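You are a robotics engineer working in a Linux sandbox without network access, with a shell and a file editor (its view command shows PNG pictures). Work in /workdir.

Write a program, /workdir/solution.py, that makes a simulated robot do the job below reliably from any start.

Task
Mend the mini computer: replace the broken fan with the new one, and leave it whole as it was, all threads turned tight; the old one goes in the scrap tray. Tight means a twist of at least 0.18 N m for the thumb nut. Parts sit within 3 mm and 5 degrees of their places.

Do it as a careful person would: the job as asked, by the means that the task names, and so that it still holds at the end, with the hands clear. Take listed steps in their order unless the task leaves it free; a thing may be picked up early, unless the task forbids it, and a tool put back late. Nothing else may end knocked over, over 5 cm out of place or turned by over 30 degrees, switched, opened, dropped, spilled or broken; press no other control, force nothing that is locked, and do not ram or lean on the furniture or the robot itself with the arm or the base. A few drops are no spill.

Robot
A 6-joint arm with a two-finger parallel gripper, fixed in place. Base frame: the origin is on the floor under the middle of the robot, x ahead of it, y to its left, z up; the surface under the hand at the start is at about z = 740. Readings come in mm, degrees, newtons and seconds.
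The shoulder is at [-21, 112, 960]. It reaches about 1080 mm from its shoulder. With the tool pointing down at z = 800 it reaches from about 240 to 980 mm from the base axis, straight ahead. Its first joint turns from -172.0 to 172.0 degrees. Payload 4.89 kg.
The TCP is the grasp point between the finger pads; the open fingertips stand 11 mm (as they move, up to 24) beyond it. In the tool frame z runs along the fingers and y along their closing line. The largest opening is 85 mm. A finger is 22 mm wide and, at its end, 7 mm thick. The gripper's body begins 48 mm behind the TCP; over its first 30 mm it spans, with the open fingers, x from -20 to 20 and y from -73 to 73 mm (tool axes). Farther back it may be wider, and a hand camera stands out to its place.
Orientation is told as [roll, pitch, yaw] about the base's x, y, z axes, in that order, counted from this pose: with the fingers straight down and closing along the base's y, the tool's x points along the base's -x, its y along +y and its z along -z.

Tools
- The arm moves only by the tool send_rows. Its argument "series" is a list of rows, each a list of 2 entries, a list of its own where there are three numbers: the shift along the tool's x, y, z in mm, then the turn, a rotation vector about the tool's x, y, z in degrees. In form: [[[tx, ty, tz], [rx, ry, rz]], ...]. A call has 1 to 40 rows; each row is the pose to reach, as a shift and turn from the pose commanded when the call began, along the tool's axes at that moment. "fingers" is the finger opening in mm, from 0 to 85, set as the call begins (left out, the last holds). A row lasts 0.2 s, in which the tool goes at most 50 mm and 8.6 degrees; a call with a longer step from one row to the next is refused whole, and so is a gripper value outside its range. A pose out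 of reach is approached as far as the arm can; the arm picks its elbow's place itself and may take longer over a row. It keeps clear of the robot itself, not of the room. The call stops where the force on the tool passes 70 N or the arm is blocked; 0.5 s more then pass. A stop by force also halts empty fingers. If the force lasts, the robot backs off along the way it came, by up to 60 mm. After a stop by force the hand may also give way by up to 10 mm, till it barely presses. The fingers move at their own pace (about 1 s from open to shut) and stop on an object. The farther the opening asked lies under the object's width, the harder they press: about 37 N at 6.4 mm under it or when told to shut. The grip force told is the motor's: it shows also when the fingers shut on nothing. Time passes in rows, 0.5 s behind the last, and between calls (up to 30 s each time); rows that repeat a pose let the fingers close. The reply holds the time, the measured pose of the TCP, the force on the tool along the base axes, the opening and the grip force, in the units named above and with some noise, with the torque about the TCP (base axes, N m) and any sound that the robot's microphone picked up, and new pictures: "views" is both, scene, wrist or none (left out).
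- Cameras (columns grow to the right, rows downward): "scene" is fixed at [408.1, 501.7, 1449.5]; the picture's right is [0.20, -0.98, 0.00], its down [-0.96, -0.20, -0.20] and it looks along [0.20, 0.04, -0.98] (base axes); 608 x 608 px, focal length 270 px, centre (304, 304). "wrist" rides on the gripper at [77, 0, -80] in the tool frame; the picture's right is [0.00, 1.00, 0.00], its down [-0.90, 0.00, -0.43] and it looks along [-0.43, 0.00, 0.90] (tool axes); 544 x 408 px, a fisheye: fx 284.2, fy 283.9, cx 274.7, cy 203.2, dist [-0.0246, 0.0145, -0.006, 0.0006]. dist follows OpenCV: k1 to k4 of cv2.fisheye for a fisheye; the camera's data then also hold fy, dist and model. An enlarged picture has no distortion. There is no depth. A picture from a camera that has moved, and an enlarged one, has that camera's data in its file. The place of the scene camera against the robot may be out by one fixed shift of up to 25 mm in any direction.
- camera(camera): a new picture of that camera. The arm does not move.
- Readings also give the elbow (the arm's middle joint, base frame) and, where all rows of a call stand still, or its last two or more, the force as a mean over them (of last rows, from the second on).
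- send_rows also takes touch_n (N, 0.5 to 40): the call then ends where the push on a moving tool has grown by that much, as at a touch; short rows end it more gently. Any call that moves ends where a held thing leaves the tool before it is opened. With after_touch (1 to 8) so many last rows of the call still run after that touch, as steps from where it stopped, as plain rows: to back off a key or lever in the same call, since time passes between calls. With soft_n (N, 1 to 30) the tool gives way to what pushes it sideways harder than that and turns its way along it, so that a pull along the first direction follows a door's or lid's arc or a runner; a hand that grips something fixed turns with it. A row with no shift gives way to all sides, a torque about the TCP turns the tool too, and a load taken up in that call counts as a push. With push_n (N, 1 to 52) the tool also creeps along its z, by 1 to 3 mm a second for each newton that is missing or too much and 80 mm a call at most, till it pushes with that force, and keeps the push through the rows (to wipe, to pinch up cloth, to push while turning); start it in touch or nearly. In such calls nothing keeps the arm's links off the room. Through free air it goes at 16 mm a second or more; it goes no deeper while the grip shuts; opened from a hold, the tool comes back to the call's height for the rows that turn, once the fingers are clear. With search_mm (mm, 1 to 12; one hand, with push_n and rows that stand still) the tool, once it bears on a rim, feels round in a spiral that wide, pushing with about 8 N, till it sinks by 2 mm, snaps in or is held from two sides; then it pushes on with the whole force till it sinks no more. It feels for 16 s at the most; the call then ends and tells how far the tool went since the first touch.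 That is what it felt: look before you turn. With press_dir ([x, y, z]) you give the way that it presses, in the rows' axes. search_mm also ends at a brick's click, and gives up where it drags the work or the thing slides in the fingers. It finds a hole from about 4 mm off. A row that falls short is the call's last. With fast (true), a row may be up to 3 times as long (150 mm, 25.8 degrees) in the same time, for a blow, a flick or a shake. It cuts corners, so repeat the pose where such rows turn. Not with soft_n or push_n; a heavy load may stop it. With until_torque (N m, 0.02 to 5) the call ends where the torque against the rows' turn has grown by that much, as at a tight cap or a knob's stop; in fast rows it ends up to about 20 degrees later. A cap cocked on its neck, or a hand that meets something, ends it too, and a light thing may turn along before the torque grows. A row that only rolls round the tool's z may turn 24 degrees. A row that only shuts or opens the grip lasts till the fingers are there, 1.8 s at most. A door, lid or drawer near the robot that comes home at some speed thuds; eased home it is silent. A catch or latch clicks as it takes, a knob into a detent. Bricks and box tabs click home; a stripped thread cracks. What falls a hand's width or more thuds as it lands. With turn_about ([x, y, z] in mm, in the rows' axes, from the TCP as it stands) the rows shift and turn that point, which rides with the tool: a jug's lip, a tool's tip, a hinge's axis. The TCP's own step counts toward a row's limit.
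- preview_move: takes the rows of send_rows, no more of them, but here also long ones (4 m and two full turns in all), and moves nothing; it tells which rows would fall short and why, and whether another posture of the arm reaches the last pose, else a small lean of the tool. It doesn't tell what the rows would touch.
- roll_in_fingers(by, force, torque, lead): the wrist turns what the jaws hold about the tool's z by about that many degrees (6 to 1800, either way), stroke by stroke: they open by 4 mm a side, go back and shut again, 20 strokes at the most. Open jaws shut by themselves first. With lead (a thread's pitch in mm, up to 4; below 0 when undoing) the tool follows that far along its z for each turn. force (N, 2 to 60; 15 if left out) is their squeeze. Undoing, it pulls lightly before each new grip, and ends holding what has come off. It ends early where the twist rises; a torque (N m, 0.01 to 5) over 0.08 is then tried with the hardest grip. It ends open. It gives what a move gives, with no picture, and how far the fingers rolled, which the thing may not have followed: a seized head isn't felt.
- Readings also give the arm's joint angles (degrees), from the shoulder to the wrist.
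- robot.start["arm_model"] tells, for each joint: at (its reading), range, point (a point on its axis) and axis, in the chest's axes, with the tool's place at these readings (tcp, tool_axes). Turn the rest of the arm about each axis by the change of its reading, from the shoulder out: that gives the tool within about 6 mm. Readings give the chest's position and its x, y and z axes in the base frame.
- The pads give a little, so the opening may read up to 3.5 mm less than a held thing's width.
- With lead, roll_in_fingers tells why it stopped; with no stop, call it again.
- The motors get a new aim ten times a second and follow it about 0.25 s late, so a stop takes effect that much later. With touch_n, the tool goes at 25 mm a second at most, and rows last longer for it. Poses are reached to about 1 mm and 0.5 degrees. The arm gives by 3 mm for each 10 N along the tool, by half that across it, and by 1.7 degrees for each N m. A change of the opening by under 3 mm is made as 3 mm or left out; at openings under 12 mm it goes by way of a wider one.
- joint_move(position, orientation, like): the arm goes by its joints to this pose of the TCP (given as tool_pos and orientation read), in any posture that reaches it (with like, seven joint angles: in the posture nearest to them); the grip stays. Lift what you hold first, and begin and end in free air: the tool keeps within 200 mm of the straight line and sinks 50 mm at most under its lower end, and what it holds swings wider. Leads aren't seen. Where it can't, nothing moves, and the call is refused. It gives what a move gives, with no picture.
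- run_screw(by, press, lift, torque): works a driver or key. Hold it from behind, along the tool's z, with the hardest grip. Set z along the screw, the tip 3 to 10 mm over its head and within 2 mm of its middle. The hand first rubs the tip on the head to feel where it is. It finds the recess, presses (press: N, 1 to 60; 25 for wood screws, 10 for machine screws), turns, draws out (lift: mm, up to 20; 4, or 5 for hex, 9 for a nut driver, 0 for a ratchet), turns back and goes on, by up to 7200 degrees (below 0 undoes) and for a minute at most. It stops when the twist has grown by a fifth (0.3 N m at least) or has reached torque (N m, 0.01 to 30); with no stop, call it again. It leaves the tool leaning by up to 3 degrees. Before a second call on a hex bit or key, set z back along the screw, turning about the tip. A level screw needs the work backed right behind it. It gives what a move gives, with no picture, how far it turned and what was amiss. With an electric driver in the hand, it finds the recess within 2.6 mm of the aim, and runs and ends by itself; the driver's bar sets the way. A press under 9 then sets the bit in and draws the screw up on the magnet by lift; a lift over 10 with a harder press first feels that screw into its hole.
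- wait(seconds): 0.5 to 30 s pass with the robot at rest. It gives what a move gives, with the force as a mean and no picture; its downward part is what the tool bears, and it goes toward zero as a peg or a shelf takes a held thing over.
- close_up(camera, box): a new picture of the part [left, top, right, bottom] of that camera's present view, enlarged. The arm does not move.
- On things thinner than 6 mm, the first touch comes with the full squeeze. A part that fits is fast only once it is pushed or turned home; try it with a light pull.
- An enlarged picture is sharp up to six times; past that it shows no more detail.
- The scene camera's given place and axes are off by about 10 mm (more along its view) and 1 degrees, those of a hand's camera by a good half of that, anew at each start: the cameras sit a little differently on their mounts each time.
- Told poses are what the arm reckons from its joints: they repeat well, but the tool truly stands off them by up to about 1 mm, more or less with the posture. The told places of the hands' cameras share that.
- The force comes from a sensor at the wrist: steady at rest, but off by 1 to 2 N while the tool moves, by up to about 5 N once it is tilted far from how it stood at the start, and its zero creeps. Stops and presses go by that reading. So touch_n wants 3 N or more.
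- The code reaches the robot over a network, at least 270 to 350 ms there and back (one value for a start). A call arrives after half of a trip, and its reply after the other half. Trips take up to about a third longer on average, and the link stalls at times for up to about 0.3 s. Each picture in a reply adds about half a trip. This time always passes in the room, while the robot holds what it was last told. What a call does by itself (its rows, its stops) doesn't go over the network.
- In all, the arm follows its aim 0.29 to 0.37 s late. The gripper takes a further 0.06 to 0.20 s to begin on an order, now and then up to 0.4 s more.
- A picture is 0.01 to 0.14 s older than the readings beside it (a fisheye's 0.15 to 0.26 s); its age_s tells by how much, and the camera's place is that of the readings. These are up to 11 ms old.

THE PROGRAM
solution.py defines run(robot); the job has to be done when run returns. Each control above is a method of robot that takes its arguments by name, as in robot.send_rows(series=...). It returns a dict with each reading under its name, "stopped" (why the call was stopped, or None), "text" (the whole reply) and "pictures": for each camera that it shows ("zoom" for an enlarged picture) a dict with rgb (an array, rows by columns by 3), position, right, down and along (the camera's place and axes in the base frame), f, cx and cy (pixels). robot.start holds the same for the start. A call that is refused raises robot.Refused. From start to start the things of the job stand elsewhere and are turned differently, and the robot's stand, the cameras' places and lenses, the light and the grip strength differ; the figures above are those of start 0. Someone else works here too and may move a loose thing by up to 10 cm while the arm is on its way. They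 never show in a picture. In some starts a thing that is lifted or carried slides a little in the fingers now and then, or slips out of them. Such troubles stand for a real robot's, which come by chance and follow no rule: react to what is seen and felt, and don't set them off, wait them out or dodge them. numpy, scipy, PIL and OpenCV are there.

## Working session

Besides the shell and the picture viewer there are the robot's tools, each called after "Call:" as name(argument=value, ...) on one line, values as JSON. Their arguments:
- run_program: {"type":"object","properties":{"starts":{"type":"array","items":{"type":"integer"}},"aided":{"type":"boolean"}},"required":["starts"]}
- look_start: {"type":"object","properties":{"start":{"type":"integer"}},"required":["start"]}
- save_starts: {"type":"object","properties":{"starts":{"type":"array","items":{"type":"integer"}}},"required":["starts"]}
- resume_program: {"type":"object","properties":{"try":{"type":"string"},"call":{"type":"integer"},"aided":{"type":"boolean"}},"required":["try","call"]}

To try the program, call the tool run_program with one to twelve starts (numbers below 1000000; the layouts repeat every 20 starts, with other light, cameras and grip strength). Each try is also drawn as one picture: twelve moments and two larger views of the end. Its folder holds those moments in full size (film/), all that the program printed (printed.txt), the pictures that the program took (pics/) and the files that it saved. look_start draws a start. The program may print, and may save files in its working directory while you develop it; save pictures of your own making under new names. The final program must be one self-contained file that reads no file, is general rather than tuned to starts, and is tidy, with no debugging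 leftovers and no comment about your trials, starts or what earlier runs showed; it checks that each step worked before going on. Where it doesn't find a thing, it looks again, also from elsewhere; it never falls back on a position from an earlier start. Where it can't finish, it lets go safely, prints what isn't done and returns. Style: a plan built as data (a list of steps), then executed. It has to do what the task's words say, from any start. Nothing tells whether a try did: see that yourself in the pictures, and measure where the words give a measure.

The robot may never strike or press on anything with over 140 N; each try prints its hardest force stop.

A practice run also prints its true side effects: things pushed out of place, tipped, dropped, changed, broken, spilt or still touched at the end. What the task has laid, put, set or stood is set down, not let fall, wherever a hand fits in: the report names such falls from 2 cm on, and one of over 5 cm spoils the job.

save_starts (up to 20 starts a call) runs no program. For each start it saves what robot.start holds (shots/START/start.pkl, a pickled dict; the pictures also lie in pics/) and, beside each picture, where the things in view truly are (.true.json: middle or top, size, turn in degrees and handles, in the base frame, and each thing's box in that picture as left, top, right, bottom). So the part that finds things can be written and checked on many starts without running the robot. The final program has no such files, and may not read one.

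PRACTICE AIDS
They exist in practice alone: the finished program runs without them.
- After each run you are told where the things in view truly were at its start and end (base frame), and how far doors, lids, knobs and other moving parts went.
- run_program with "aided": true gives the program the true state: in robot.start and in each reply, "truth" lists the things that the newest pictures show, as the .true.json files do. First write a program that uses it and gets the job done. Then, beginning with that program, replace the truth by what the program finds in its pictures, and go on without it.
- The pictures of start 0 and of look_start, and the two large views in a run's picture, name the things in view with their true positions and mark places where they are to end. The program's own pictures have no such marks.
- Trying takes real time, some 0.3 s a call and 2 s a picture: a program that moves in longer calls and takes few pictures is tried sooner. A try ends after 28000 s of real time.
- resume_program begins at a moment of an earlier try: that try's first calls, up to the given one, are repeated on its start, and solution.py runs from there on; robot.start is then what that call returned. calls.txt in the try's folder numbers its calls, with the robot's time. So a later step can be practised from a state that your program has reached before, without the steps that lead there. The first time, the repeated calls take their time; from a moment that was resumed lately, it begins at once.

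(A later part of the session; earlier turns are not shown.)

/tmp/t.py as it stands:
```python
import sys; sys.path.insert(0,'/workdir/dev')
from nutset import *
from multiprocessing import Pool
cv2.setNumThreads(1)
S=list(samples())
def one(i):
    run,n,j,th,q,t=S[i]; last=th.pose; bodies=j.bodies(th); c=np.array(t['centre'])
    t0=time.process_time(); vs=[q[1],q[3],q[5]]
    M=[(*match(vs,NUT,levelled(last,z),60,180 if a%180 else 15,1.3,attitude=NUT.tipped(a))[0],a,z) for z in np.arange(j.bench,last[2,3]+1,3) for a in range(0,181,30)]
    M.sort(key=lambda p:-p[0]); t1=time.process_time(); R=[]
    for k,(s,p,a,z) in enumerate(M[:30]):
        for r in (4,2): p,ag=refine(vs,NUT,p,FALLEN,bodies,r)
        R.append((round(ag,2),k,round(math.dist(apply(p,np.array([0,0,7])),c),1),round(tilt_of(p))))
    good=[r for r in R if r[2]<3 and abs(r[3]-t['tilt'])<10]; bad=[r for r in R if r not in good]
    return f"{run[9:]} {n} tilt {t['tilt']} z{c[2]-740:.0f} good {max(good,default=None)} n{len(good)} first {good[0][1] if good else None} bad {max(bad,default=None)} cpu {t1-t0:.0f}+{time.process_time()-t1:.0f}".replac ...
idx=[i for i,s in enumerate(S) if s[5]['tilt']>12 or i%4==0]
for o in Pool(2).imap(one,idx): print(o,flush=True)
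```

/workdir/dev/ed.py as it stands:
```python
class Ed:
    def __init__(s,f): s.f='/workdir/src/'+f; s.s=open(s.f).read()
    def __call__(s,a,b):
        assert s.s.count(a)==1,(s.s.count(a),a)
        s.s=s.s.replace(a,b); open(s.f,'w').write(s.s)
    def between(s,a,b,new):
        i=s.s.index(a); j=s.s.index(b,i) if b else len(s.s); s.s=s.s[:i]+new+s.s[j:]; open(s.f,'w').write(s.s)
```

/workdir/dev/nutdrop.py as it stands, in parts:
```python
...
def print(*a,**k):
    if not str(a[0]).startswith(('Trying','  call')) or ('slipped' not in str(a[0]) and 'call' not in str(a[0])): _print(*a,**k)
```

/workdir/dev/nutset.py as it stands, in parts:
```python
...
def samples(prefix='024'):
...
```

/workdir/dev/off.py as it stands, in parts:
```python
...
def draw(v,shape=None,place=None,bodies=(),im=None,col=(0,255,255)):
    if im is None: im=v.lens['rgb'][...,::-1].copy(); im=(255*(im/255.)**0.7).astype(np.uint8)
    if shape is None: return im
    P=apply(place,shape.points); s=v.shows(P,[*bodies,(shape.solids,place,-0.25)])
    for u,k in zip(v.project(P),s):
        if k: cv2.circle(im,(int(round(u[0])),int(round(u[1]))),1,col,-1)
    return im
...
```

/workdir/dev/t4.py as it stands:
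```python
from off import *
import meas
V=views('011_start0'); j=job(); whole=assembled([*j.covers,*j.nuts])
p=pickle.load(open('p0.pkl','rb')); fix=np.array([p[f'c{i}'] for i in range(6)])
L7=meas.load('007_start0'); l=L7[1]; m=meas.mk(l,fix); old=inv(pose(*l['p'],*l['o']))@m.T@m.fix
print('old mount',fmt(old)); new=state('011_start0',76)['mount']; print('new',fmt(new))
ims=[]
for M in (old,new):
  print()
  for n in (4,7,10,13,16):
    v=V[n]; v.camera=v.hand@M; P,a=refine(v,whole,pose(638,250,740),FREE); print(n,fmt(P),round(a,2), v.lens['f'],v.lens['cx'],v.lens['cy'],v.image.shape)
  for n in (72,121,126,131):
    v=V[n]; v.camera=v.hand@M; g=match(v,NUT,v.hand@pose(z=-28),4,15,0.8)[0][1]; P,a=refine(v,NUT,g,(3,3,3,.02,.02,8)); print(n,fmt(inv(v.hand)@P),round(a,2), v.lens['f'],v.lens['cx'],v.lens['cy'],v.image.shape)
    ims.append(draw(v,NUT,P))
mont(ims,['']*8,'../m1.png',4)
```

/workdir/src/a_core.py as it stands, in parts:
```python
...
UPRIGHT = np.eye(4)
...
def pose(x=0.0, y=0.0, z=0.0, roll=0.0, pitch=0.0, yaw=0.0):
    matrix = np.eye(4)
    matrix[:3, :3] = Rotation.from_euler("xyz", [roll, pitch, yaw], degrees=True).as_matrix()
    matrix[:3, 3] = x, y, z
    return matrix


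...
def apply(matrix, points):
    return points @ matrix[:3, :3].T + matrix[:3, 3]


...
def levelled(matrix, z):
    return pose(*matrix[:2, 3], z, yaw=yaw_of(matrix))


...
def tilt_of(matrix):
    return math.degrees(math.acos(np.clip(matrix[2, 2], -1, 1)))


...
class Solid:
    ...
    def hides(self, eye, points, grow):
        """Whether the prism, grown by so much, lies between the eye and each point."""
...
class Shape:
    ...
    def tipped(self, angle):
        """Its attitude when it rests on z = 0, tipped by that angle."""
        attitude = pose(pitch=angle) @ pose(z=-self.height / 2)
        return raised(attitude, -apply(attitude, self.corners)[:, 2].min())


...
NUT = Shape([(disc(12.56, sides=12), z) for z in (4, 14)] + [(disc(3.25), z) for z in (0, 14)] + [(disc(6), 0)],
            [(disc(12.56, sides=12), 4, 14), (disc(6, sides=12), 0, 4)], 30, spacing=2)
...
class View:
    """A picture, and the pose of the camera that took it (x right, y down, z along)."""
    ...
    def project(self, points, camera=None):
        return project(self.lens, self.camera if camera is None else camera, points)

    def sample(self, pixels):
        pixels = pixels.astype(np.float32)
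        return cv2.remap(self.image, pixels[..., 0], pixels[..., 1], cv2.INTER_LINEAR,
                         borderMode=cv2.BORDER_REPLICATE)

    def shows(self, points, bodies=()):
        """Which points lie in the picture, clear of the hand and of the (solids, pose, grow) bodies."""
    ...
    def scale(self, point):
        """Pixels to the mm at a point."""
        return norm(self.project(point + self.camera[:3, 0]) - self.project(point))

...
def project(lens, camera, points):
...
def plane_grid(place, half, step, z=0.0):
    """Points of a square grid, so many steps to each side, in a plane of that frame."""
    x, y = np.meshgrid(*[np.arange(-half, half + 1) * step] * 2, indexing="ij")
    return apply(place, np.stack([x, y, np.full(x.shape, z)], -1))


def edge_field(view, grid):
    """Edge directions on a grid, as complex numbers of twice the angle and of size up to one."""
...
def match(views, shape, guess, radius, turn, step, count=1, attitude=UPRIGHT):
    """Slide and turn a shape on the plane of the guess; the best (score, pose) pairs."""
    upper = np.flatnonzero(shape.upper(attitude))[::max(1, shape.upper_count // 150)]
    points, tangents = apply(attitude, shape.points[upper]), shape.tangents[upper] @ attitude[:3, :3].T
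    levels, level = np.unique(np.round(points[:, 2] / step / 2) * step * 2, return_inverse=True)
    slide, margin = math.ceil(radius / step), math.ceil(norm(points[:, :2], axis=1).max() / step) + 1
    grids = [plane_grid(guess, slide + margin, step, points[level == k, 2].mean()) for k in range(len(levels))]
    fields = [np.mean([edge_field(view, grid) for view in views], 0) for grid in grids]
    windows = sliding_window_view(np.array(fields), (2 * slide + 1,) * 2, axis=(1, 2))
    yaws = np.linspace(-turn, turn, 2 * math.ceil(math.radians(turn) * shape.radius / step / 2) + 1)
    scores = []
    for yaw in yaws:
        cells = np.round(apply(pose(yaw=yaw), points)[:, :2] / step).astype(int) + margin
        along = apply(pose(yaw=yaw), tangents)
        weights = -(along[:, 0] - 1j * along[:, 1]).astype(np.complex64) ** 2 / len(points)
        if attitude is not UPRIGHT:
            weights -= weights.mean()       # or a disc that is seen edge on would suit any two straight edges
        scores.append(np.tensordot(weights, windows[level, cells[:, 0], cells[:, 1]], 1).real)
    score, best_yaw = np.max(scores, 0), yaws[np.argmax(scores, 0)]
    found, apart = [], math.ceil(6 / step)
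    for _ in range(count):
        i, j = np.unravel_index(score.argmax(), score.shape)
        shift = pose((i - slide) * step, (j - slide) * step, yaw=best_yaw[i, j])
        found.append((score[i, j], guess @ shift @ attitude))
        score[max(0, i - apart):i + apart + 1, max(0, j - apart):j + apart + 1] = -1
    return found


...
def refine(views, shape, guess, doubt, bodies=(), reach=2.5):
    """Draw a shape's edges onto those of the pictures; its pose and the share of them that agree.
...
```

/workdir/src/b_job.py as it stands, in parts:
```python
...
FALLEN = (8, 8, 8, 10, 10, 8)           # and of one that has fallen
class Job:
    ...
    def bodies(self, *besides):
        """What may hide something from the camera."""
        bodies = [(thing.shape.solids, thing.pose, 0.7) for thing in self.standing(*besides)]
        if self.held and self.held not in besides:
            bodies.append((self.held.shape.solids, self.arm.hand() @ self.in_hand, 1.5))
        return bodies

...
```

```bash
cd /workdir && cat > /tmp/t2.py <<'EOF'
import sys; sys.path.insert(0,'/workdir/dev')
from nutset import *
S=[s for s in samples() if s[5]['tilt']==90]
ims=[]
for run,n,j,th,q,t in S:
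    last=th.pose; bodies=j.bodies(th); c=np.array(t['centre']); vs=[q[1],q[3],q[5]]
    M=[(*match(vs,NUT,levelled(last,z),60,180,1.3,attitude=NUT.tipped(90))[0],z) for z in np.arange(j.bench,last[2,3]+1,3)]
    M.sort(key=lambda p:-p[0]); print(run,n,t['yaw'],c)
    for s,p,z in M[:5]:
        p0=p
        for r in (4,2): p,ag=refine(vs,NUT,p,FALLEN,bodies,r)
        print('  ',round(s,2),round(z-740),np.round(apply(p0,np.array([0,0,7]))-c),np.round(p0[:3,2],2),'->',np.round(apply(p,np.array([0,0,7]))-c),round(ag,2))
    R=[]
    for yaw in range(0,360,10):
        p=pose(*c,yaw=yaw)@pose(pitch=90)@pose(z=-7)
        for r in (3,1.5): p,ag=refine(vs,NUT,p,FALLEN,bodies,r)
        R.append((ag,p))
    ag,p=max(R,key=lambda x:x[0]); print(' truth fit',round(ag,2),np.round(apply(p,np.array([0,0,7]))-c),np.round(p[:3,2],2))
    for v in vs:
        u=v.project(c); im=draw(v,NUT,p,bodies); s=int(v.scale(c)*22)
        im=cv2.getRectSubPix(im,(2*s,2*s),tuple(map(float,u))); ims.append(cv2.resize(im,(250,250)))
while len(ims)%6: ims.append(ims[0]*0)
cv2.imwrite('/tmp/m.png',np.vstack([np.hstack(ims[i:i+6]) for i in range(0,len(ims),6)]))
EOF
python3 /tmp/t2.py
```

```text
024_start0 68 -94.0 [535. 166. 752.]
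   0.07 0 [38. 57.  0.] [-0.03 -1.    0.  ] -> [37. 58.  2.] 0.17
   0.07 6 [1. 3. 6.] [0.03 1.   0.  ] -> [2. 4. 6.] 0.26
   0.07 12 [32. 47. 12.] [-0.03 -1.    0.  ] -> [33. 45. 12.] 0.17
   0.07 9 [33. 34.  9.] [-0.03 -1.    0.  ] -> [35. 34.  9.] 0.25
   0.07 3 [3. 3. 3.] [0.03 1.   0.  ] -> [4. 3. 4.] 0.27
 truth fit 0.81 [ 1. -0. -0.] [-1.    0.07 -0.  ]
024_start0 411 177.0 [687. 295. 758.]
   0.08 39 [-72. -11.  33.] [-0.19  0.98  0.  ] -> [-72. -11.  33.] 0.28
   0.08 36 [-71.  -9.  30.] [-0.19  0.98  0.  ] -> [-70. -10.  30.] 0.37
   0.08 33 [-70. -23.  27.] [0.01 1.   0.  ] -> [-69. -24.  28.] 0.38
   0.08 24 [-68. -18.  18.] [0.01 1.   0.  ] -> [-68. -18.  18.] 0.0
   0.08 0 [-113.  -15.   -6.] [ 0.19 -0.98  0.  ] -> [-114.  -12.   -9.] 0.22
 truth fit 0.74 [ 0. -0. -0.] [ 0.06  1.   -0.04]
024_start11 66 91.0 [649. 133. 758.]
   0.09 0 [-25.   8.  -5.] [0.06 1.   0.  ] -> [-25.   8.  -2.] 0.18
   0.08 3 [-26.  24.  -2.] [0.06 1.   0.  ] -> [-25.  24.  -2.] 0.17
   0.08 9 [-27.  17.   4.] [-0.06 -1.    0.  ] -> [-26.  18.   5.] 0.23
   0.08 12 [-26.  14.   7.] [0.06 1.   0.  ] -> [-26.  13.   6.] 0.28
   0.08 6 [-26.   1.   1.] [0.06 1.   0.  ] -> [-25.   2.  -1.] 0.29
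 truth fit 0.74 [-1.  0.  0.] [-1.   -0.02  0.01]
024_start3 275 92.0 [636. 363. 752.]
   0.08 6 [0. 2. 7.] [0. 1. 0.] -> [2. 2. 6.] 0.33
   0.08 9 [-1.  4. 10.] [0. 1. 0.] -> [1. 5. 9.] 0.38
   0.08 0 [ 37. -36.   1.] [0. 1. 0.] -> [ 37. -36.   0.] 0.21
   0.08 3 [0. 3. 4.] [0. 1. 0.] -> [1. 4. 3.] 0.42
   0.08 12 [-2. -2. 13.] [-0. -1.  0.] -> [-1. -3. 13.] 0.31
 truth fit 0.83 [-0.  0.  0.] [-1.   -0.03 -0.  ]
024_start8 63 86.0 [537. 132. 752.]
   0.08 6 [ 1. -0.  7.] [ 0.05 -1.    0.  ] -> [ 2. -0.  7.] 0.32
   0.08 0 [37. 38.  1.] [-0.05  1.    0.  ] -> [37. 36. -0.] 0.2
   0.08 9 [-1.  5. 10.] [0.14 0.99 0.  ] -> [-0.  5. 10.] 0.23
   0.08 3 [ 1. -2.  4.] [0.14 0.99 0.  ] -> [ 1. -1.  5.] 0.37
   0.08 12 [32. 30. 13.] [-0.05  1.    0.  ] -> [32. 29. 13.] 0.28
 truth fit 0.76 [-0. -0.  0.] [-1.    0.08 -0.  ]
```

View /tmp/m.png

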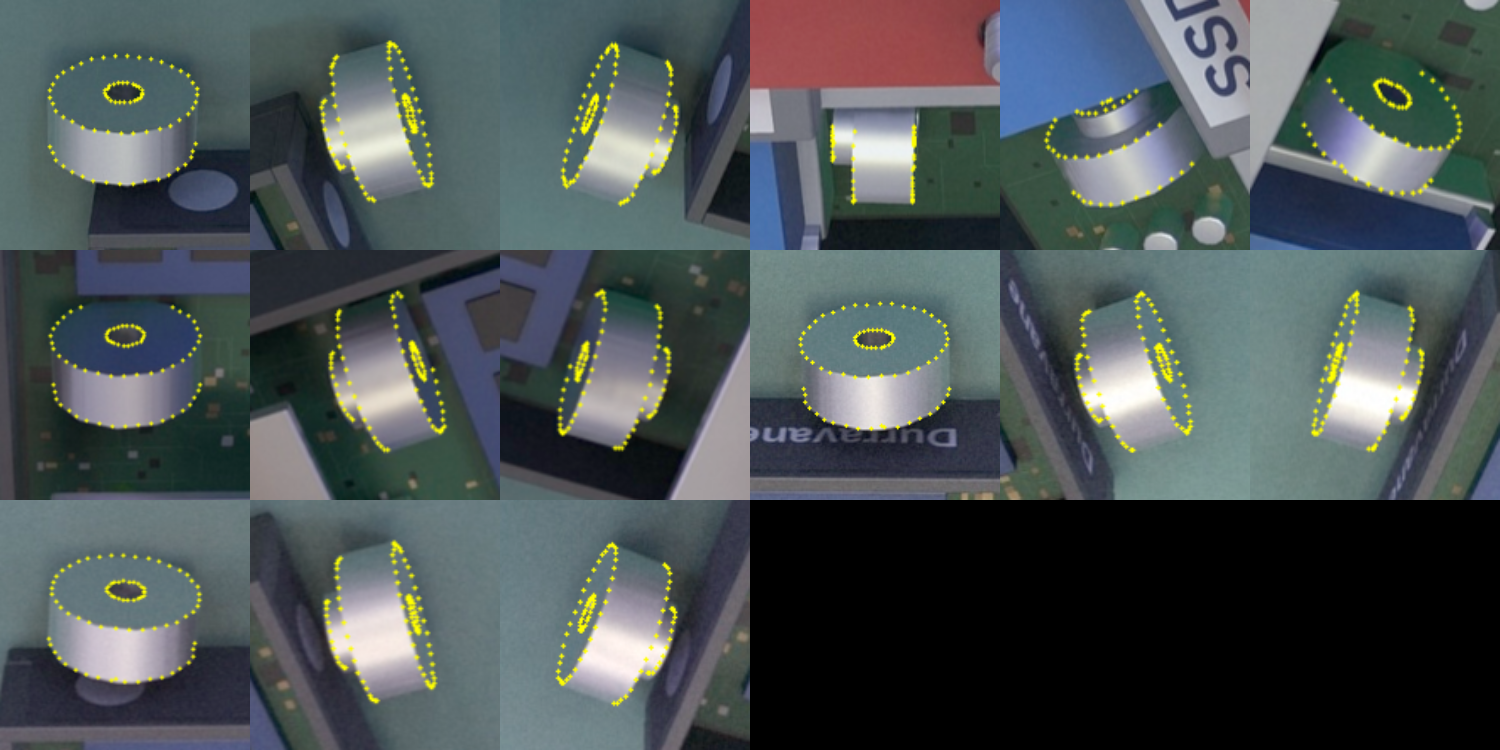

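```bash
cd /workdir && cat > /tmp/e7.py <<'EOF'
import sys,re; sys.path.insert(0,'/workdir/dev')
from ed import Ed
e=Ed('a_core.py')
e.between('    fields = [np.mean(','    found, apart','''    yaws = np.linspace(-turn, turn, 2 * math.ceil(math.radians(turn) * shape.radius / step / 2) + 1)
    scores = np.zeros((len(yaws), 2 * slide + 1, 2 * slide + 1))
    for view in views:
        windows = sliding_window_view(np.array([edge_field(view, grid) for grid in grids]), scores.shape[1:], (1, 2))
        eye = apply(inv(guess), view.camera[:3, 3])
        for score, yaw in zip(scores, yaws):
            cells = np.round(apply(pose(yaw=yaw), points)[:, :2] / step).astype(int) + margin
            along = apply(pose(yaw=yaw), tangents)
            along = along[:, :2] * eye[2] - along[:, 2:] * eye[:2]
            weights = -np.exp(-2j * np.arctan2(along[:, 1], along[:, 0])).astype(np.complex64)
            score += np.tensordot(weights, windows[level, cells[:, 0], cells[:, 1]], 1).real / len(points)
    score, best_yaw = scores.max(0), yaws[scores.argmax(0)]
''')
EOF
python3 /tmp/e7.py; sed -i 's/60,180 if a%180 else 15,1.3/60,180 if a%180 else 15,1.5/; s/last\[2,3\]+1,3)/last[2,3]+1,4)/' /tmp/t.py;  OMP_NUM_THREADS=1 OPENBLAS_NUM_THREADS=1 timeout 570 python3 /tmp/t.py
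```

```text
0 68 tilt 90 z12 good None n0 first None bad ((0.53), 13, 58.6, 75) cpu 2+2
0 411 tilt 90 z18 good None n0 first None bad ((0.52), 2, 80.2, 110) cpu 4+1
1 110 tilt 146 z19 good None n0 first None bad ((0.54), 2, 64.9, 54) cpu 4+1
10 67 tilt 0 z17 good ((0.79), 16, 0.8, 1) n4 first 7 bad ((0.56), 0, 69.3, 52) cpu 2+2
10 137 tilt 180 z17 good ((0.54), 1, 0.5, 179) n3 first 0 bad ((0.47), 3, 3.8, 1) cpu 4+2
10 188 tilt 34 z15 good None n0 first None bad ((0.53), 1, 60.3, 55) cpu 3+1
11 66 tilt 90 z18 good None n0 first None bad ((0.59), 13, 65.1, 104) cpu 3+1
11 123 tilt 0 z7 good ((0.87), 11, 1.1, 1) n4 first 0 bad ((0.47), 9, 4.2, 179) cpu 1+2
2 138 tilt 0 z69 good None n0 first None bad ((0.53), 4, 63.0, 129) cpu 4+1
2 187 tilt 43 z17 good None n0 first None bad ((0.5), 1, 68.2, 120) cpu 5+1
2 334 tilt 41 z50 good ((0.86), 14, 1.1, 40) n1 first 14 bad ((0.56), 4, 62.6, 57) cpu 4+1
3 204 tilt 0 z69 good ((0.91), 21, 0.7, 0) n1 first 21 bad ((0.46), 0, 73.8, 117) cpu 5+1
3 275 tilt 90 z12 good None n0 first None bad ((0.51), 5, 30.6, 122) cpu 2+2
5 139 tilt 180 z17 good ((0.62), 23, 0.3, 179) n3 first 0 bad ((0.55), 3, 51.4, 54) cpu 4+2
5 288 tilt 180 z17 good ((0.7), 4, 0.4, 179) n2 first 0 bad ((0.7), 11, 34.4, 110) cpu 3+2
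6 64 tilt 0 z69 good ((0.71), 25, 0.5, 0) n1 first 25 bad ((0.55), 12, 60.1, 110) cpu 5+0
7 209 tilt 43 z21 good None n0 first None bad ((0.6), 4, 71.2, 116) cpu 2+2
7 406 tilt 0 z17 good ((0.93), 20, 0.8, 1) n4 first 15 bad ((0.49), 19, 4.7, 179) cpu 3+2
8 63 tilt 90 z12 good None n0 first None bad ((0.46), 4, 52.2, 122) cpu 2+2
8 213 tilt 51 z11 good ((0.92), 8, 0.9, 50) n2 first 5 bad ((0.56), 1, 46.1, 114) cpu 2+2
9 165 tilt 180 z7 good ((0.76), 4, 0.4, 180) n2 first 0 bad ((0.7), 1, 4.2, 1) cpu 2+2
9 217 tilt 50 z11 good None n0 first None bad ((0.5), 1, 41.5, 114) cpu 1+2
```

```bash
cd /workdir && cat > /tmp/e8.py <<'EOF'
import sys,re; sys.path.insert(0,'/workdir/dev')
from ed import Ed
e=Ed('a_core.py')
e('''            score += np.tensordot(''','''            if attitude is not UPRIGHT:
                weights -= weights.mean()   # or a disc that is seen edge on would suit any two straight edges
            score += np.tensordot(''')
EOF
python3 /tmp/e8.py; OMP_NUM_THREADS=1 OPENBLAS_NUM_THREADS=1 timeout 280 python3 /tmp/t.py;  echo; sed 's/vs=\[q\[1\],q\[3\],q\[5\]\]/vs=q[1::2]/' /tmp/t.py > /tmp/t3.py; OMP_NUM_THREADS=1 OPENBLAS_NUM_THREADS=1 timeout 280 python3 /tmp/t3.py
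```

```text
0 68 tilt 90 z12 good None n0 first None bad ((0.31), 8, 3.5, 21) cpu 2+2
0 411 tilt 90 z18 good None n0 first None bad ((0.48), 24, 35.8, 3) cpu 4+2
1 110 tilt 146 z19 good ((0.66), 23, 1.9, 146) n6 first 0 bad ((0.64), 3, 4.7, 34) cpu 4+2
10 67 tilt 0 z17 good ((0.79), 2, 0.8, 1) n5 first 0 bad ((0.45), 6, 4.7, 179) cpu 2+2
10 137 tilt 180 z17 good ((0.54), 7, 0.5, 179) n4 first 0 bad ((0.48), 10, 3.8, 1) cpu 4+2
10 188 tilt 34 z15 good ((0.82), 17, 1.0, 34) n2 first 3 bad ((0.38), 15, 59.4, 149) cpu 3+2
11 66 tilt 90 z18 good None n0 first None bad ((0.4), 11, 52.1, 168) cpu 3+2
11 123 tilt 0 z7 good ((0.87), 5, 1.1, 1) n4 first 0 bad ((0.47), 4, 4.2, 179) cpu 1+2
2 138 tilt 0 z69 good ((0.81), 5, 0.8, 0) n4 first 0 bad ((0.49), 9, 4.7, 179) cpu 4+2
2 187 tilt 43 z17 good ((0.91), 8, 0.9, 43) n1 first 8 bad ((0.43), 4, 61.1, 169) cpu 4+2
2 334 tilt 41 z50 good ((0.86), 5, 1.1, 40) n5 first 0 bad ((0.52), 29, 4.6, 140) cpu 4+2
3 204 tilt 0 z69 good ((0.92), 3, 0.7, 0) n4 first 0 bad ((0.55), 9, 4.6, 180) cpu 4+2
3 275 tilt 90 z12 good None n0 first None bad ((0.35), 5, 4.0, 141) cpu 2+2
5 139 tilt 180 z17 good ((0.62), 4, 0.3, 179) n4 first 0 bad ((0.52), 10, 3.9, 1) cpu 4+2
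5 288 tilt 180 z17 good ((0.7), 5, 0.4, 179) n4 first 0 bad ((0.62), 12, 3.6, 1) cpu 3+2
6 64 tilt 0 z69 good ((0.71), 4, 0.5, 0) n4 first 0 bad ((0.43), 7, 4.5, 180) cpu 5+2
7 209 tilt 43 z21 good ((0.85), 7, 0.4, 42) n3 first 7 bad ((0.35), 4, 5.3, 128) cpu 2+3
7 406 tilt 0 z17 good ((0.93), 4, 0.8, 1) n5 first 0 bad ((0.5), 10, 4.7, 179) cpu 3+2
8 63 tilt 90 z12 good None n0 first None bad ((0.35), 21, 7.5, 65) cpu 2+3
8 213 tilt 51 z11 good ((0.92), 2, 0.9, 50) n5 first 0 bad ((0.5), 22, 4.7, 130) cpu 2+2
9 165 tilt 180 z7 good ((0.76), 4, 0.4, 180) n2 first 0 bad ((0.7), 1, 4.2, 1) cpu 2+3
9 217 tilt 50 z11 good None n0 first None bad ((0.32), 15, 19.2, 176) cpu 1+2

0 68 tilt 90 z12 good None n0 first None bad ((0.3), 29, 7.8, 55) cpu 3+3
0 411 tilt 90 z18 good None n0 first None bad ((0.4), 9, 77.1, 151) cpu 6+3
1 110 tilt 146 z19 good ((0.64), 0, 1.8, 146) n3 first 0 bad ((0.65), 3, 4.5, 34) cpu 6+2
10 67 tilt 0 z17 good ((0.78), 2, 0.8, 1) n5 first 0 bad ((0.44), 13, 4.7, 180) cpu 3+3
10 137 tilt 180 z17 good ((0.49), 5, 0.5, 179) n4 first 0 bad ((0.47), 10, 3.8, 1) cpu 6+3
10 188 tilt 34 z15 good ((0.77), 11, 1.1, 34) n3 first 0 bad ((0.36), 22, 57.1, 33) cpu 4+3
11 66 tilt 90 z18 good None n0 first None bad ((0.31), 26, 53.0, 153) cpu 4+3
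11 123 tilt 0 z7 good ((0.89), 4, 1.0, 0) n3 first 0 bad ((0.5), 10, 4.1, 180) cpu 1+2
2 138 tilt 0 z69 good ((0.84), 3, 0.9, 0) n4 first 0 bad ((0.5), 1, 4.7, 180) cpu 6+3
2 187 tilt 43 z17 good ((0.85), 1, 0.8, 43) n1 first 1 bad ((0.45), 3, 61.0, 168) cpu 6+3
2 334 tilt 41 z50 good ((0.84), 25, 1.0, 41) n6 first 0 bad ((0.52), 26, 4.6, 140) cpu 6+3
3 204 tilt 0 z69 good ((0.91), 6, 0.7, 0) n4 first 0 bad ((0.53), 9, 4.5, 180) cpu 6+3
3 275 tilt 90 z12 good None n0 first None bad ((0.33), 15, 10.1, 116) cpu 3+3
5 139 tilt 180 z17 good ((0.59), 5, 0.4, 179) n4 first 0 bad ((0.53), 13, 3.8, 1) cpu 5+3
5 288 tilt 180 z17 good ((0.65), 0, 0.4, 179) n2 first 0 bad ((0.58), 10, 3.7, 1) cpu 4+3
6 64 tilt 0 z69 good ((0.79), 7, 0.5, 0) n4 first 0 bad ((0.47), 6, 4.5, 180) cpu 6+3
7 209 tilt 43 z21 good ((0.83), 25, 0.3, 42) n3 first 0 bad ((0.3), 28, 7.6, 57) cpu 3+3
7 406 tilt 0 z17 good ((0.79), 4, 0.7, 0) n4 first 0 bad ((0.41), 9, 4.6, 180) cpu 4+3
8 63 tilt 90 z12 good None n0 first None bad ((0.3), 16, 6.8, 120) cpu 3+3
8 213 tilt 51 z11 good ((0.82), 5, 0.8, 50) n4 first 2 bad ((0.47), 17, 4.6, 130) cpu 3+3
9 165 tilt 180 z7 good ((0.69), 4, 0.6, 180) n2 first 0 bad ((0.65), 1, 4.4, 1) cpu 3+3
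9 217 tilt 50 z11 good None n0 first None bad ((0.28), 29, 10.8, 66) cpu 2+3
```

```bash
cd /workdir && sed -i 's/60,180,1.3/60,180,1.5/; s/last\[2,3\]+1,3)/last[2,3]+1,4)/' /tmp/t2.py && python3 /tmp/t2.py
```

```text
024_start0 68 -94.0 [535. 166. 752.]
   0.51 8 [36. 50.  8.] [ 0.19 -0.98  0.  ] -> [36. 51. 10.] 0.2
   0.51 12 [34. 47. 12.] [ 0.19 -0.98  0.  ] -> [34. 46. 15.] 0.2
   0.48 20 [31. 40. 20.] [-0.03 -1.    0.  ] -> [32. 40. 19.] 0.19
   0.47 0 [38. 40.  0.] [-0.19  0.98  0.  ] -> [39. 36. -1.] 0.18
   0.46 24 [29. 38. 24.] [0.03 1.   0.  ] -> [30. 39. 26.] 0.19
 truth fit 0.81 [ 1. -0. -0.] [-1.    0.07 -0.  ]
024_start0 411 177.0 [687. 295. 758.]
   0.41 36 [-71. -10.  30.] [-0.27  0.96  0.  ] -> [-70. -11.  30.] 0.26
   0.4 32 [-70. -19.  26.] [-0.27  0.96  0.  ] -> [-70. -19.  27.] 0.34
   0.4 28 [-70. -19.  22.] [-0.27  0.96  0.  ] -> [-70. -21.  22.] 0.29
   0.38 16 [ 1.  2. 10.] [1.   0.05 0.  ] -> [ 2.  2. 10.] 0.3
   0.38 0 [-113.  -15.   -6.] [ 0.27 -0.96  0.  ] -> [-114.  -12.   -9.] 0.22
 truth fit 0.74 [ 0. -0. -0.] [ 0.06  1.   -0.04]
024_start11 66 91.0 [649. 133. 758.]
   0.5 8 [-27.  32.   3.] [ 0.14 -0.99  0.  ] -> [-25.  33.   1.] 0.2
   0.5 0 [-25.  23.  -5.] [0.09 1.   0.  ] -> [-25.  23.  -3.] 0.15
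   0.5 12 [-26.  29.   7.] [0.09 1.   0.  ] -> [-26.  28.   5.] 0.28
   0.48 20 [-27.  23.  15.] [ 0.14 -0.99  0.  ] -> [-27.  23.  14.] 0.2
   0.48 36 [-28.  55.  31.] [0.09 1.   0.  ] -> [-27.  54.  31.] 0.2
 truth fit 0.74 [-1.  0.  0.] [-1.   -0.02  0.01]
024_start3 275 92.0 [636. 363. 752.]
   0.53 12 [ 32. -25.  13.] [-0.23 -0.97  0.  ] -> [ 32. -24.  13.] 0.24
   0.53 0 [ 38. -34.   1.] [-0. -1.  0.] -> [ 37. -32.   0.] 0.23
   0.51 24 [ 27. -16.  25.] [-0. -1.  0.] -> [ 30. -16.  24.] 0.19
   0.5 8 [ 33. -26.   9.] [-0.23 -0.97  0.  ] -> [ 36. -25.   8.] 0.17
   0.5 20 [ 29. -19.  21.] [0. 1. 0.] -> [ 31. -19.  20.] 0.23
 truth fit 0.83 [-0.  0.  0.] [-1.   -0.03 -0.  ]
024_start8 63 86.0 [537. 132. 752.]
   0.53 12 [33. 32. 13.] [ 0.08 -1.    0.  ] -> [32. 33. 14.] 0.21
   0.52 8 [33. 33.  9.] [ 0.08 -1.    0.  ] -> [35. 34.  8.] 0.19
   0.52 0 [37. 39.  1.] [-0.08  1.    0.  ] -> [36. 38.  2.] 0.16
   0.49 4 [ 1. -0.  5.] [ 0.08 -1.    0.  ] -> [ 3. -0.  6.] 0.4
   0.46 24 [27. 20. 25.] [-0.08  1.    0.  ] -> [27. 18. 24.] 0.23
 truth fit 0.76 [-0. -0.  0.] [-1.    0.08 -0.  ]
```

```bash
cd /workdir && python3 - <<'EOF'
s=open('/tmp/t.py').read()
s=s.replace("    M=[(*match(vs,","    gs=[View({**v.lens,'rgb':np.repeat(v.lens['rgb'].min(2,keepdims=True)*G,3,2)},v.camera) for v in vs]\n    M=[(*match(gs,").replace("S=list","G=float(sys.argv[1])\nS=list")
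s=s.replace("M.sort(key=lambda p:-p[0]);","M.sort(key=lambda p:-p[0]); M=[m for a in range(0,181,30) for m in [x for x in M if x[2]==a][:4]];")
open('/tmp/t4.py','w').write(s)
EOF
export OMP_NUM_THREADS=1 OPENBLAS_NUM_THREADS=1; python3 /tmp/t4.py 0.5; echo; python3 /tmp/t4.py 0.2
```

```text
0 68 tilt 90 z12 good ((0.81), 14, 0.6, 90) n1 first 14 bad ((0.3), 15, 8.2, 90) cpu 2+2
0 411 tilt 90 z18 good None n0 first None bad ((0.45), 0, 75.4, 11) cpu 5+2
1 110 tilt 146 z19 good ((0.66), 16, 1.9, 146) n6 first 16 bad ((0.64), 4, 4.7, 34) cpu 4+2
10 67 tilt 0 z17 good ((0.79), 5, 0.8, 1) n5 first 0 bad ((0.45), 25, 4.7, 179) cpu 2+2
10 137 tilt 180 z17 good ((0.54), 26, 0.5, 179) n5 first 20 bad ((0.48), 3, 3.8, 1) cpu 4+2
10 188 tilt 34 z15 good ((0.82), 4, 1.0, 34) n2 first 0 bad ((0.41), 19, 61.3, 122) cpu 3+2
11 66 tilt 90 z18 good None n0 first None bad ((0.4), 27, 52.1, 168) cpu 3+2
11 123 tilt 0 z7 good ((0.87), 4, 1.1, 1) n4 first 0 bad ((0.47), 19, 4.2, 179) cpu 1+2
2 138 tilt 0 z69 good ((0.81), 5, 0.8, 0) n4 first 0 bad ((0.49), 25, 4.7, 179) cpu 5+2
2 187 tilt 43 z17 good ((0.91), 4, 0.9, 43) n1 first 4 bad ((0.43), 24, 61.1, 169) cpu 5+2
2 334 tilt 41 z50 good ((0.86), 8, 1.1, 40) n5 first 0 bad ((0.51), 22, 4.6, 140) cpu 5+2
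3 204 tilt 0 z69 good ((0.92), 4, 0.7, 0) n4 first 0 bad ((0.55), 26, 4.6, 180) cpu 5+2
3 275 tilt 90 z12 good None n0 first None bad ((0.35), 20, 4.4, 150) cpu 2+2
5 139 tilt 180 z17 good ((0.63), 21, 0.3, 179) n4 first 20 bad ((0.52), 5, 3.9, 1) cpu 4+2
5 288 tilt 180 z17 good ((0.7), 25, 0.4, 179) n4 first 20 bad ((0.62), 6, 3.6, 1) cpu 3+2
6 64 tilt 0 z69 good ((0.71), 5, 0.5, 0) n4 first 0 bad ((0.47), 26, 52.4, 168) cpu 4+2
7 209 tilt 43 z21 good ((0.85), 4, 0.4, 42) n3 first 4 bad ((0.41), 15, 10.2, 83) cpu 2+2
7 406 tilt 0 z17 good ((0.93), 7, 0.8, 1) n5 first 0 bad ((0.5), 26, 4.7, 179) cpu 3+2
8 63 tilt 90 z12 good None n0 first None bad ((0.4), 12, 7.0, 92) cpu 2+2
8 213 tilt 51 z11 good ((0.92), 5, 0.9, 50) n4 first 4 bad ((0.5), 20, 4.7, 130) cpu 2+2
9 165 tilt 180 z7 good ((0.75), 25, 0.4, 180) n2 first 24 bad ((0.7), 0, 4.2, 1) cpu 2+2
9 217 tilt 50 z11 good None n0 first None bad ((0.32), 9, 20.0, 55) cpu 1+2

0 68 tilt 90 z12 good ((0.81), 13, 0.6, 90) n1 first 13 bad ((0.28), 9, 10.4, 59) cpu 2+2
0 411 tilt 90 z18 good None n0 first None bad ((0.48), 19, 73.4, 122) cpu 5+2
1 110 tilt 146 z19 good ((0.66), 20, 1.9, 147) n6 first 16 bad ((0.64), 4, 4.7, 34) cpu 4+2
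10 67 tilt 0 z17 good ((0.79), 5, 0.8, 1) n5 first 0 bad ((0.45), 25, 4.7, 179) cpu 2+2
10 137 tilt 180 z17 good ((0.54), 26, 0.5, 179) n5 first 20 bad ((0.48), 3, 3.8, 1) cpu 4+2
10 188 tilt 34 z15 good ((0.82), 5, 1.0, 34) n2 first 1 bad ((0.42), 21, 59.3, 151) cpu 3+2
11 66 tilt 90 z18 good ((0.31), 14, 1.8, 93) n1 first 14 bad ((0.4), 27, 52.1, 168) cpu 3+2
11 123 tilt 0 z7 good ((0.86), 4, 1.1, 1) n4 first 0 bad ((0.48), 18, 4.2, 179) cpu 1+2
2 138 tilt 0 z69 good ((0.81), 5, 0.8, 0) n4 first 0 bad ((0.48), 25, 4.7, 179) cpu 4+2
2 187 tilt 43 z17 good ((0.9), 4, 0.9, 43) n1 first 4 bad ((0.43), 25, 61.1, 169) cpu 5+2
2 334 tilt 41 z50 good ((0.86), 8, 1.1, 40) n6 first 0 bad ((0.51), 22, 4.6, 140) cpu 5+2
3 204 tilt 0 z69 good ((0.92), 4, 0.7, 0) n4 first 0 bad ((0.55), 25, 4.6, 180) cpu 5+2
3 275 tilt 90 z12 good None n0 first None bad ((0.35), 20, 4.4, 150) cpu 2+2
5 139 tilt 180 z17 good ((0.63), 21, 0.3, 179) n4 first 20 bad ((0.54), 5, 3.9, 1) cpu 4+2
5 288 tilt 180 z17 good ((0.7), 25, 0.4, 179) n4 first 20 bad ((0.62), 6, 3.6, 1) cpu 3+2
6 64 tilt 0 z69 good ((0.71), 5, 0.5, 0) n4 first 0 bad ((0.47), 26, 52.4, 168) cpu 4+2
7 209 tilt 43 z21 good ((0.85), 4, 0.4, 42) n2 first 4 bad ((0.36), 11, 5.1, 50) cpu 2+2
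7 406 tilt 0 z17 good ((0.93), 7, 0.8, 1) n5 first 0 bad ((0.5), 25, 4.7, 179) cpu 3+2
8 63 tilt 90 z12 good ((0.76), 14, 0.5, 90) n1 first 14 bad ((0.33), 4, 1.6, 40) cpu 2+2
8 213 tilt 51 z11 good ((0.92), 5, 0.9, 50) n4 first 4 bad ((0.49), 16, 4.8, 130) cpu 2+2
9 165 tilt 180 z7 good ((0.75), 25, 0.4, 180) n2 first 24 bad ((0.7), 0, 4.2, 1) cpu 2+2
9 217 tilt 50 z11 good None n0 first None bad ((0.32), 9, 20.0, 55) cpu 1+2
```

```bash
cd /workdir && cat > /tmp/t5.py <<'EOF'
import sys; sys.path.insert(0,'/workdir/dev')
from nutset import *
from multiprocessing import Pool
cv2.setNumThreads(1)
G=float(sys.argv[1]); SUB=float(sys.argv[2])
def tumble(views,shape,around,radius,heights,step=1.5):
    """image-plane correlation"""
    half=math.ceil((radius+50)/step); centres=np.concatenate([plane_grid(around,round(radius/step),step,z).reshape(-1,3) for z in heights])
    atts=[pose(yaw=y)@pose(pitch=a)@pose(z=-7) for a in range(0,181,30) for y in range(0,360 if a%180 else 30,15)]
    prep=[]
    for v in views:
        mid=around@pose(z=np.mean(heights)); eye=apply(inv(mid),v.camera[:3,3])
        g=View({**v.lens,'rgb':np.repeat(v.lens['rgb'].min(2,keepdims=True)*G,3,2)},v.camera) if G else v
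        f=edge_field(g,plane_grid(mid,half,step)); c=apply(inv(mid),centres); c=eye[:2]+(c[:,:2]-eye[:2])*eye[2]/(eye[2]-c[:,2:])
        prep.append((eye,np.pad(f,16),np.clip(np.round(c/step).astype(int)+half,0,2*half)))
    out=[]
    for att in atts:
        tot=0;en=0
        for eye,f,c in prep:
            vis=~np.any([s.hides(apply(inv(att),eye),shape.points,-.25) for s in shape.solids],0)
            P=apply(att,shape.points[vis]); T=shape.tangents[vis]@att[:3,:3].T
            P=P[:,:2]-P[:,2:]*eye[:2]/eye[2]; T=T[:,:2]-T[:,2:]*eye[:2]/eye[2]
            w=-(T[:,0]-1j*T[:,1])**2/(norm(T,axis=1)+1e-6); w-=SUB*w.sum()*np.abs(w)/np.abs(w).sum(); en+=(np.abs(w)**2).sum()
            cells=np.round(P/step).astype(int)+16
            s=np.tensordot(w.astype(np.complex64),sliding_window_view(f,(2*half+1,)*2)[cells[:,0],cells[:,1]],1).real
            tot=tot+s[c[:,0],c[:,1]]
        k=tot.argmax(); out.append((tot[k]/en**.5,pose(*centres[k])@att))
    return out
S=list(samples())
def one(i):
    run,n,j,th,q,t=S[i]; last=th.pose; bodies=j.bodies(th); c=np.array(t['centre'])
    t0=time.process_time(); vs=[q[1],q[3],q[5]]
    M=tumble(vs,NUT,levelled(last,j.bench),60,np.arange(7,last[2,3]-j.bench+10,2.5))
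    M.sort(key=lambda p:-p[0]); t1=time.process_time(); R=[]
    for k,(s,p) in enumerate(M[:40]):
        for r in (4,2): p,ag=refine(vs,NUT,p,FALLEN,bodies,r)
        R.append((round(ag,2),k,round(math.dist(apply(p,np.array([0,0,7])),c),1),round(tilt_of(p))))
    good=[r for r in R if r[2]<3 and abs(r[3]-t['tilt'])<10 and r[0]>.5]; bad=[r for r in R if r not in good]
    return f"{run[9:]} {n} tilt {t['tilt']} z{c[2]-740:.0f} good {max(good,default=None)} n{len(good)} first {good[0][1] if good else None} bad {max(bad,default=None)} cpu {t1-t0:.0f}+{time.process_time()-t1:.0f}".replace('np.float64','')
idx=[i for i,s in enumerate(S) if s[5]['tilt']>12 or i%4==0]
for o in Pool(2).imap(one,idx): print(o,flush=True)
EOF
export OMP_NUM_THREADS=1 OPENBLAS_NUM_THREADS=1; python3 /tmp/t5.py 0 1; echo; python3 /tmp/t5.py 0.4 1
```

```text
0 68 tilt 90 z12 good ((0.81), 39, 0.6, 90) n1 first 39 bad ((0.32), 32, 78.0, 112) cpu 1+3
0 411 tilt 90 z18 good None n0 first None bad ((0.49), 14, 78.3, 146) cpu 1+3
1 110 tilt 146 z19 good ((0.66), 0, 1.9, 146) n8 first 0 bad ((0.65), 19, 4.7, 34) cpu 1+3
10 67 tilt 0 z17 good ((0.8), 9, 0.8, 1) n19 first 0 bad ((0.45), 34, 4.7, 179) cpu 1+3
10 137 tilt 180 z17 good ((0.54), 38, 0.5, 179) n16 first 0 bad ((0.47), 2, 3.8, 1) cpu 1+3
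10 188 tilt 34 z15 good ((0.82), 19, 1.0, 34) n3 first 3 bad ((0.4), 8, 57.5, 148) cpu 1+3
11 66 tilt 90 z18 good None n0 first None bad ((0.28), 37, 28.9, 118) cpu 1+3
11 123 tilt 0 z7 good ((0.86), 30, 1.1, 1) n19 first 0 bad ((0.47), 13, 4.2, 179) cpu 0+3
2 138 tilt 0 z69 good None n0 first None bad ((0.48), 18, 4.7, 179) cpu 1+3
2 187 tilt 43 z17 good None n0 first None bad ((0.38), 37, 65.5, 33) cpu 1+3
2 334 tilt 41 z50 good ((0.86), 30, 1.1, 40) n16 first 0 bad ((0.52), 14, 4.6, 140) cpu 1+3
3 204 tilt 0 z69 good None n0 first None bad ((0.55), 1, 4.6, 180) cpu 1+3
3 275 tilt 90 z12 good None n0 first None bad ((0.36), 15, 3.8, 144) cpu 1+3
5 139 tilt 180 z17 good ((0.63), 10, 0.3, 179) n12 first 0 bad ((0.54), 19, 3.9, 1) cpu 1+3
5 288 tilt 180 z17 good ((0.71), 26, 0.4, 179) n17 first 0 bad ((0.61), 3, 3.6, 1) cpu 1+3
6 64 tilt 0 z69 good ((0.72), 26, 0.5, 0) n4 first 12 bad ((0.43), 4, 4.5, 180) cpu 1+3
7 209 tilt 43 z21 good ((0.85), 24, 0.4, 42) n1 first 24 bad ((0.35), 36, 49.7, 104) cpu 1+3
7 406 tilt 0 z17 good ((0.93), 38, 0.8, 1) n26 first 0 bad ((0.5), 2, 4.8, 179) cpu 1+3
8 63 tilt 90 z12 good None n0 first None bad ((0.32), 39, 8.5, 22) cpu 1+3
8 213 tilt 51 z11 good ((0.92), 19, 0.9, 50) n13 first 0 bad ((0.5), 21, 4.8, 130) cpu 1+3
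9 165 tilt 180 z7 good ((0.76), 13, 0.4, 180) n20 first 0 bad ((0.71), 9, 4.2, 1) cpu 1+3
9 217 tilt 50 z11 good None n0 first None bad ((0.29), 33, 20.3, 30) cpu 0+1

0 68 tilt 90 z12 good None n0 first None bad ((0.3), 32, 2.8, 31) cpu 1+3
0 411 tilt 90 z18 good None n0 first None bad ((0.49), 9, 78.3, 146) cpu 1+3
1 110 tilt 146 z19 good ((0.66), 0, 1.9, 146) n5 first 0 bad ((0.65), 16, 4.7, 34) cpu 1+3
10 67 tilt 0 z17 good ((0.8), 12, 0.8, 1) n19 first 0 bad ((0.45), 5, 4.7, 179) cpu 1+3
10 137 tilt 180 z17 good ((0.54), 20, 0.5, 179) n14 first 0 bad ((0.49), 25, 3.8, 1) cpu 1+3
10 188 tilt 34 z15 good ((0.82), 16, 1.0, 34) n3 first 3 bad ((0.45), 34, 62.7, 152) cpu 1+3
11 66 tilt 90 z18 good None n0 first None bad ((0.27), 33, 9.2, 24) cpu 1+3
11 123 tilt 0 z7 good ((0.87), 6, 1.1, 0) n19 first 0 bad ((0.47), 31, 4.2, 179) cpu 1+3
2 138 tilt 0 z69 good ((0.61), 34, 0.9, 2) n1 first 34 bad ((0.48), 24, 4.6, 179) cpu 1+3
2 187 tilt 43 z17 good None n0 first None bad ((0.5), 29, 63.5, 147) cpu 1+3
2 334 tilt 41 z50 good ((0.86), 37, 1.1, 40) n17 first 0 bad ((0.52), 16, 4.6, 140) cpu 1+3
3 204 tilt 0 z69 good None n0 first None bad ((0.55), 0, 4.6, 180) cpu 1+3
3 275 tilt 90 z12 good None n0 first None bad ((0.36), 12, 1.7, 160) cpu 1+3
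5 139 tilt 180 z17 good ((0.63), 11, 0.3, 179) n13 first 0 bad ((0.54), 18, 3.9, 1) cpu 1+3
5 288 tilt 180 z17 good ((0.71), 18, 0.4, 179) n17 first 0 bad ((0.61), 3, 3.6, 1) cpu 1+3
6 64 tilt 0 z69 good ((0.72), 38, 0.5, 0) n5 first 13 bad ((0.43), 27, 4.5, 180) cpu 1+4
7 209 tilt 43 z21 good ((0.87), 24, 0.4, 42) n5 first 13 bad ((0.35), 19, 10.2, 120) cpu 1+3
7 406 tilt 0 z17 good ((0.93), 38, 0.8, 1) n25 first 0 bad ((0.5), 2, 4.7, 179) cpu 1+3
8 63 tilt 90 z12 good None n0 first None bad ((0.3), 22, 1.6, 152) cpu 1+3
8 213 tilt 51 z11 good ((0.92), 20, 0.9, 50) n13 first 0 bad ((0.5), 11, 4.8, 130) cpu 1+3
9 165 tilt 180 z7 good ((0.76), 14, 0.4, 180) n22 first 0 bad ((0.71), 6, 4.2, 1) cpu 1+3
9 217 tilt 50 z11 good None n0 first None bad ((0.3), 38, 19.3, 35) cpu 1+1
```

```bash
cd /workdir && cat > /tmp/e9.py <<'EOF'
import sys,re; sys.path.insert(0,'/workdir/dev')
from ed import Ed
e=Ed('a_core.py')
e('''            if attitude is not UPRIGHT:
                weights -= weights.mean()   # or a disc that is seen edge on would suit any two straight edges
''','')
EOF
python3 /tmp/e9.py; cat > /tmp/t6.py <<'EOF'
import sys; sys.path.insert(0,'/workdir/dev')
from nutset import *
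from multiprocessing import Pool
cv2.setNumThreads(1)
def glints(views, planes, bodies, count=2):
    grids = np.array([plane_grid(plane, 35, 2.0) for plane in planes])
    shine = []
    for view in views:
        for grid in grids:
            white = view.sample(view.project(grid)).min(2)
            seen = view.shows(grid.reshape(-1, 3), bodies).reshape(white.shape)
            white = np.where(seen, white, 0)
            ground = cv2.GaussianBlur(white, (0,0), 7)/ (cv2.GaussianBlur(seen.astype(np.float32), (0,0), 7)+1e-3)
            shine.append(cv2.GaussianBlur((white-ground)*seen, (0, 0), 2.2))
    shine = np.reshape(shine, (len(views), -1)).mean(0); points = grids.reshape(-1, 3)
    for _ in range(count):
        best = points[shine.argmax()]; val=shine.max()
        shine[norm(points - best, axis=1) < 25] = -99
        yield best,val
S=list(samples())
def one(i):
    run,n,j,th,q,t=S[i]; last=th.pose; bodies=j.bodies(th); c=np.array(t['centre'])
    t0=time.process_time(); vs=[q[1],q[3],q[5]]
    G=list(glints(vs,[levelled(last,z) for z in np.arange(j.bench+12,last[2,3]+12,4)],bodies,3))
    return f"{run[9:]} {n} tilt {t['tilt']} z{c[2]-740:.0f} "+' '.join(f"{np.round(g-c).astype(int)} {v:.0f}" for g,v in G)+f" cpu {time.process_time()-t0:.0f}"
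idx=[i for i,s in enumerate(S) if s[5]['tilt']>12 or i%4==0]
for o in Pool(2).imap(one,idx): print(o,flush=True)
EOF
export OMP_NUM_THREADS=1 OPENBLAS_NUM_THREADS=1; python3 /tmp/t6.py
```

```text
0 68 tilt 90 z12 [ 0 -1  8] 72 [ -6 -15  32] 26 [74 57  8] 23 cpu 1
0 411 tilt 90 z18 [-2  1 10] 72 [-39   4  46] 46 [-73  27  26] 40 cpu 1
1 110 tilt 146 z19 [-3 43 33] 55 [-3  1 25] 48 [-7 -1 -3] 46 cpu 1
10 67 tilt 0 z17 [-6  1 11] 66 [14  2 -5] 38 [26 44  3] 21 cpu 0
10 137 tilt 180 z17 [-6  2  7] 66 [32 -2 27] 45 [26 38 43] 42 cpu 1
10 188 tilt 34 z15 [ 21 -40  41] 48 [23  2 29] 42 [-5 -1  5] 41 cpu 1
11 66 tilt 90 z18 [-1 -1  6] 66 [15 -2 26] 37 [15 40 34] 37 cpu 1
11 123 tilt 0 z7 [-7 -1  9] 58 [-71 -15   9] 16 [-71  13   9] 14 cpu 0
2 138 tilt 0 z69 [-22   0 -25] 51 [5 5 7] 49 [-24  45  -9] 46 cpu 1
2 187 tilt 43 z17 [-4  1  3] 58 [26  4 27] 53 [24 48 39] 49 cpu 1
2 334 tilt 41 z50 [-5  1 -6] 57 [ -1 -49   2] 52 [ 37 -37   2] 41 cpu 1
3 204 tilt 0 z69 [-22  -2 -25] 57 [-24  38  -9] 54 [4 6 7] 51 cpu 1
3 275 tilt 90 z12 [ 0 -1  8] 87 [ 72 -37   8] 41 [ -6 -15  32] 24 cpu 1
5 139 tilt 180 z17 [-6 -1  3] 79 [23 19 43] 49 [ 28 -18  27] 49 cpu 1
5 288 tilt 180 z17 [-6 -2  3] 68 [32 -2 35] 53 [33 42 27] 45 cpu 1
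6 64 tilt 0 z69 [-22  -2 -25] 54 [-24  35  -9] 46 [6 5 7] 41 cpu 1
7 209 tilt 43 z21 [-5  1  7] 57 [53 -1 23] 47 [51 25 23] 30 cpu 1
7 406 tilt 0 z17 [ 0  0 15] 81 [ 34 -39  35] 58 [36  3 27] 50 cpu 1
8 63 tilt 90 z12 [-1 -2  8] 83 [73 12 32] 28 [69 40  8] 23 cpu 1
8 213 tilt 51 z11 [18 13  9] 72 [ 0 -4  5] 33 [-10   8  25] 18 cpu 0
9 165 tilt 180 z7 [-6 -3  5] 68 [94 42 13] 40 [-8  9 29] 31 cpu 1
9 217 tilt 50 z11 [-19 -18   5] 62 [-2  2  1] 51 [-18   2  21] 30 cpu 0
```

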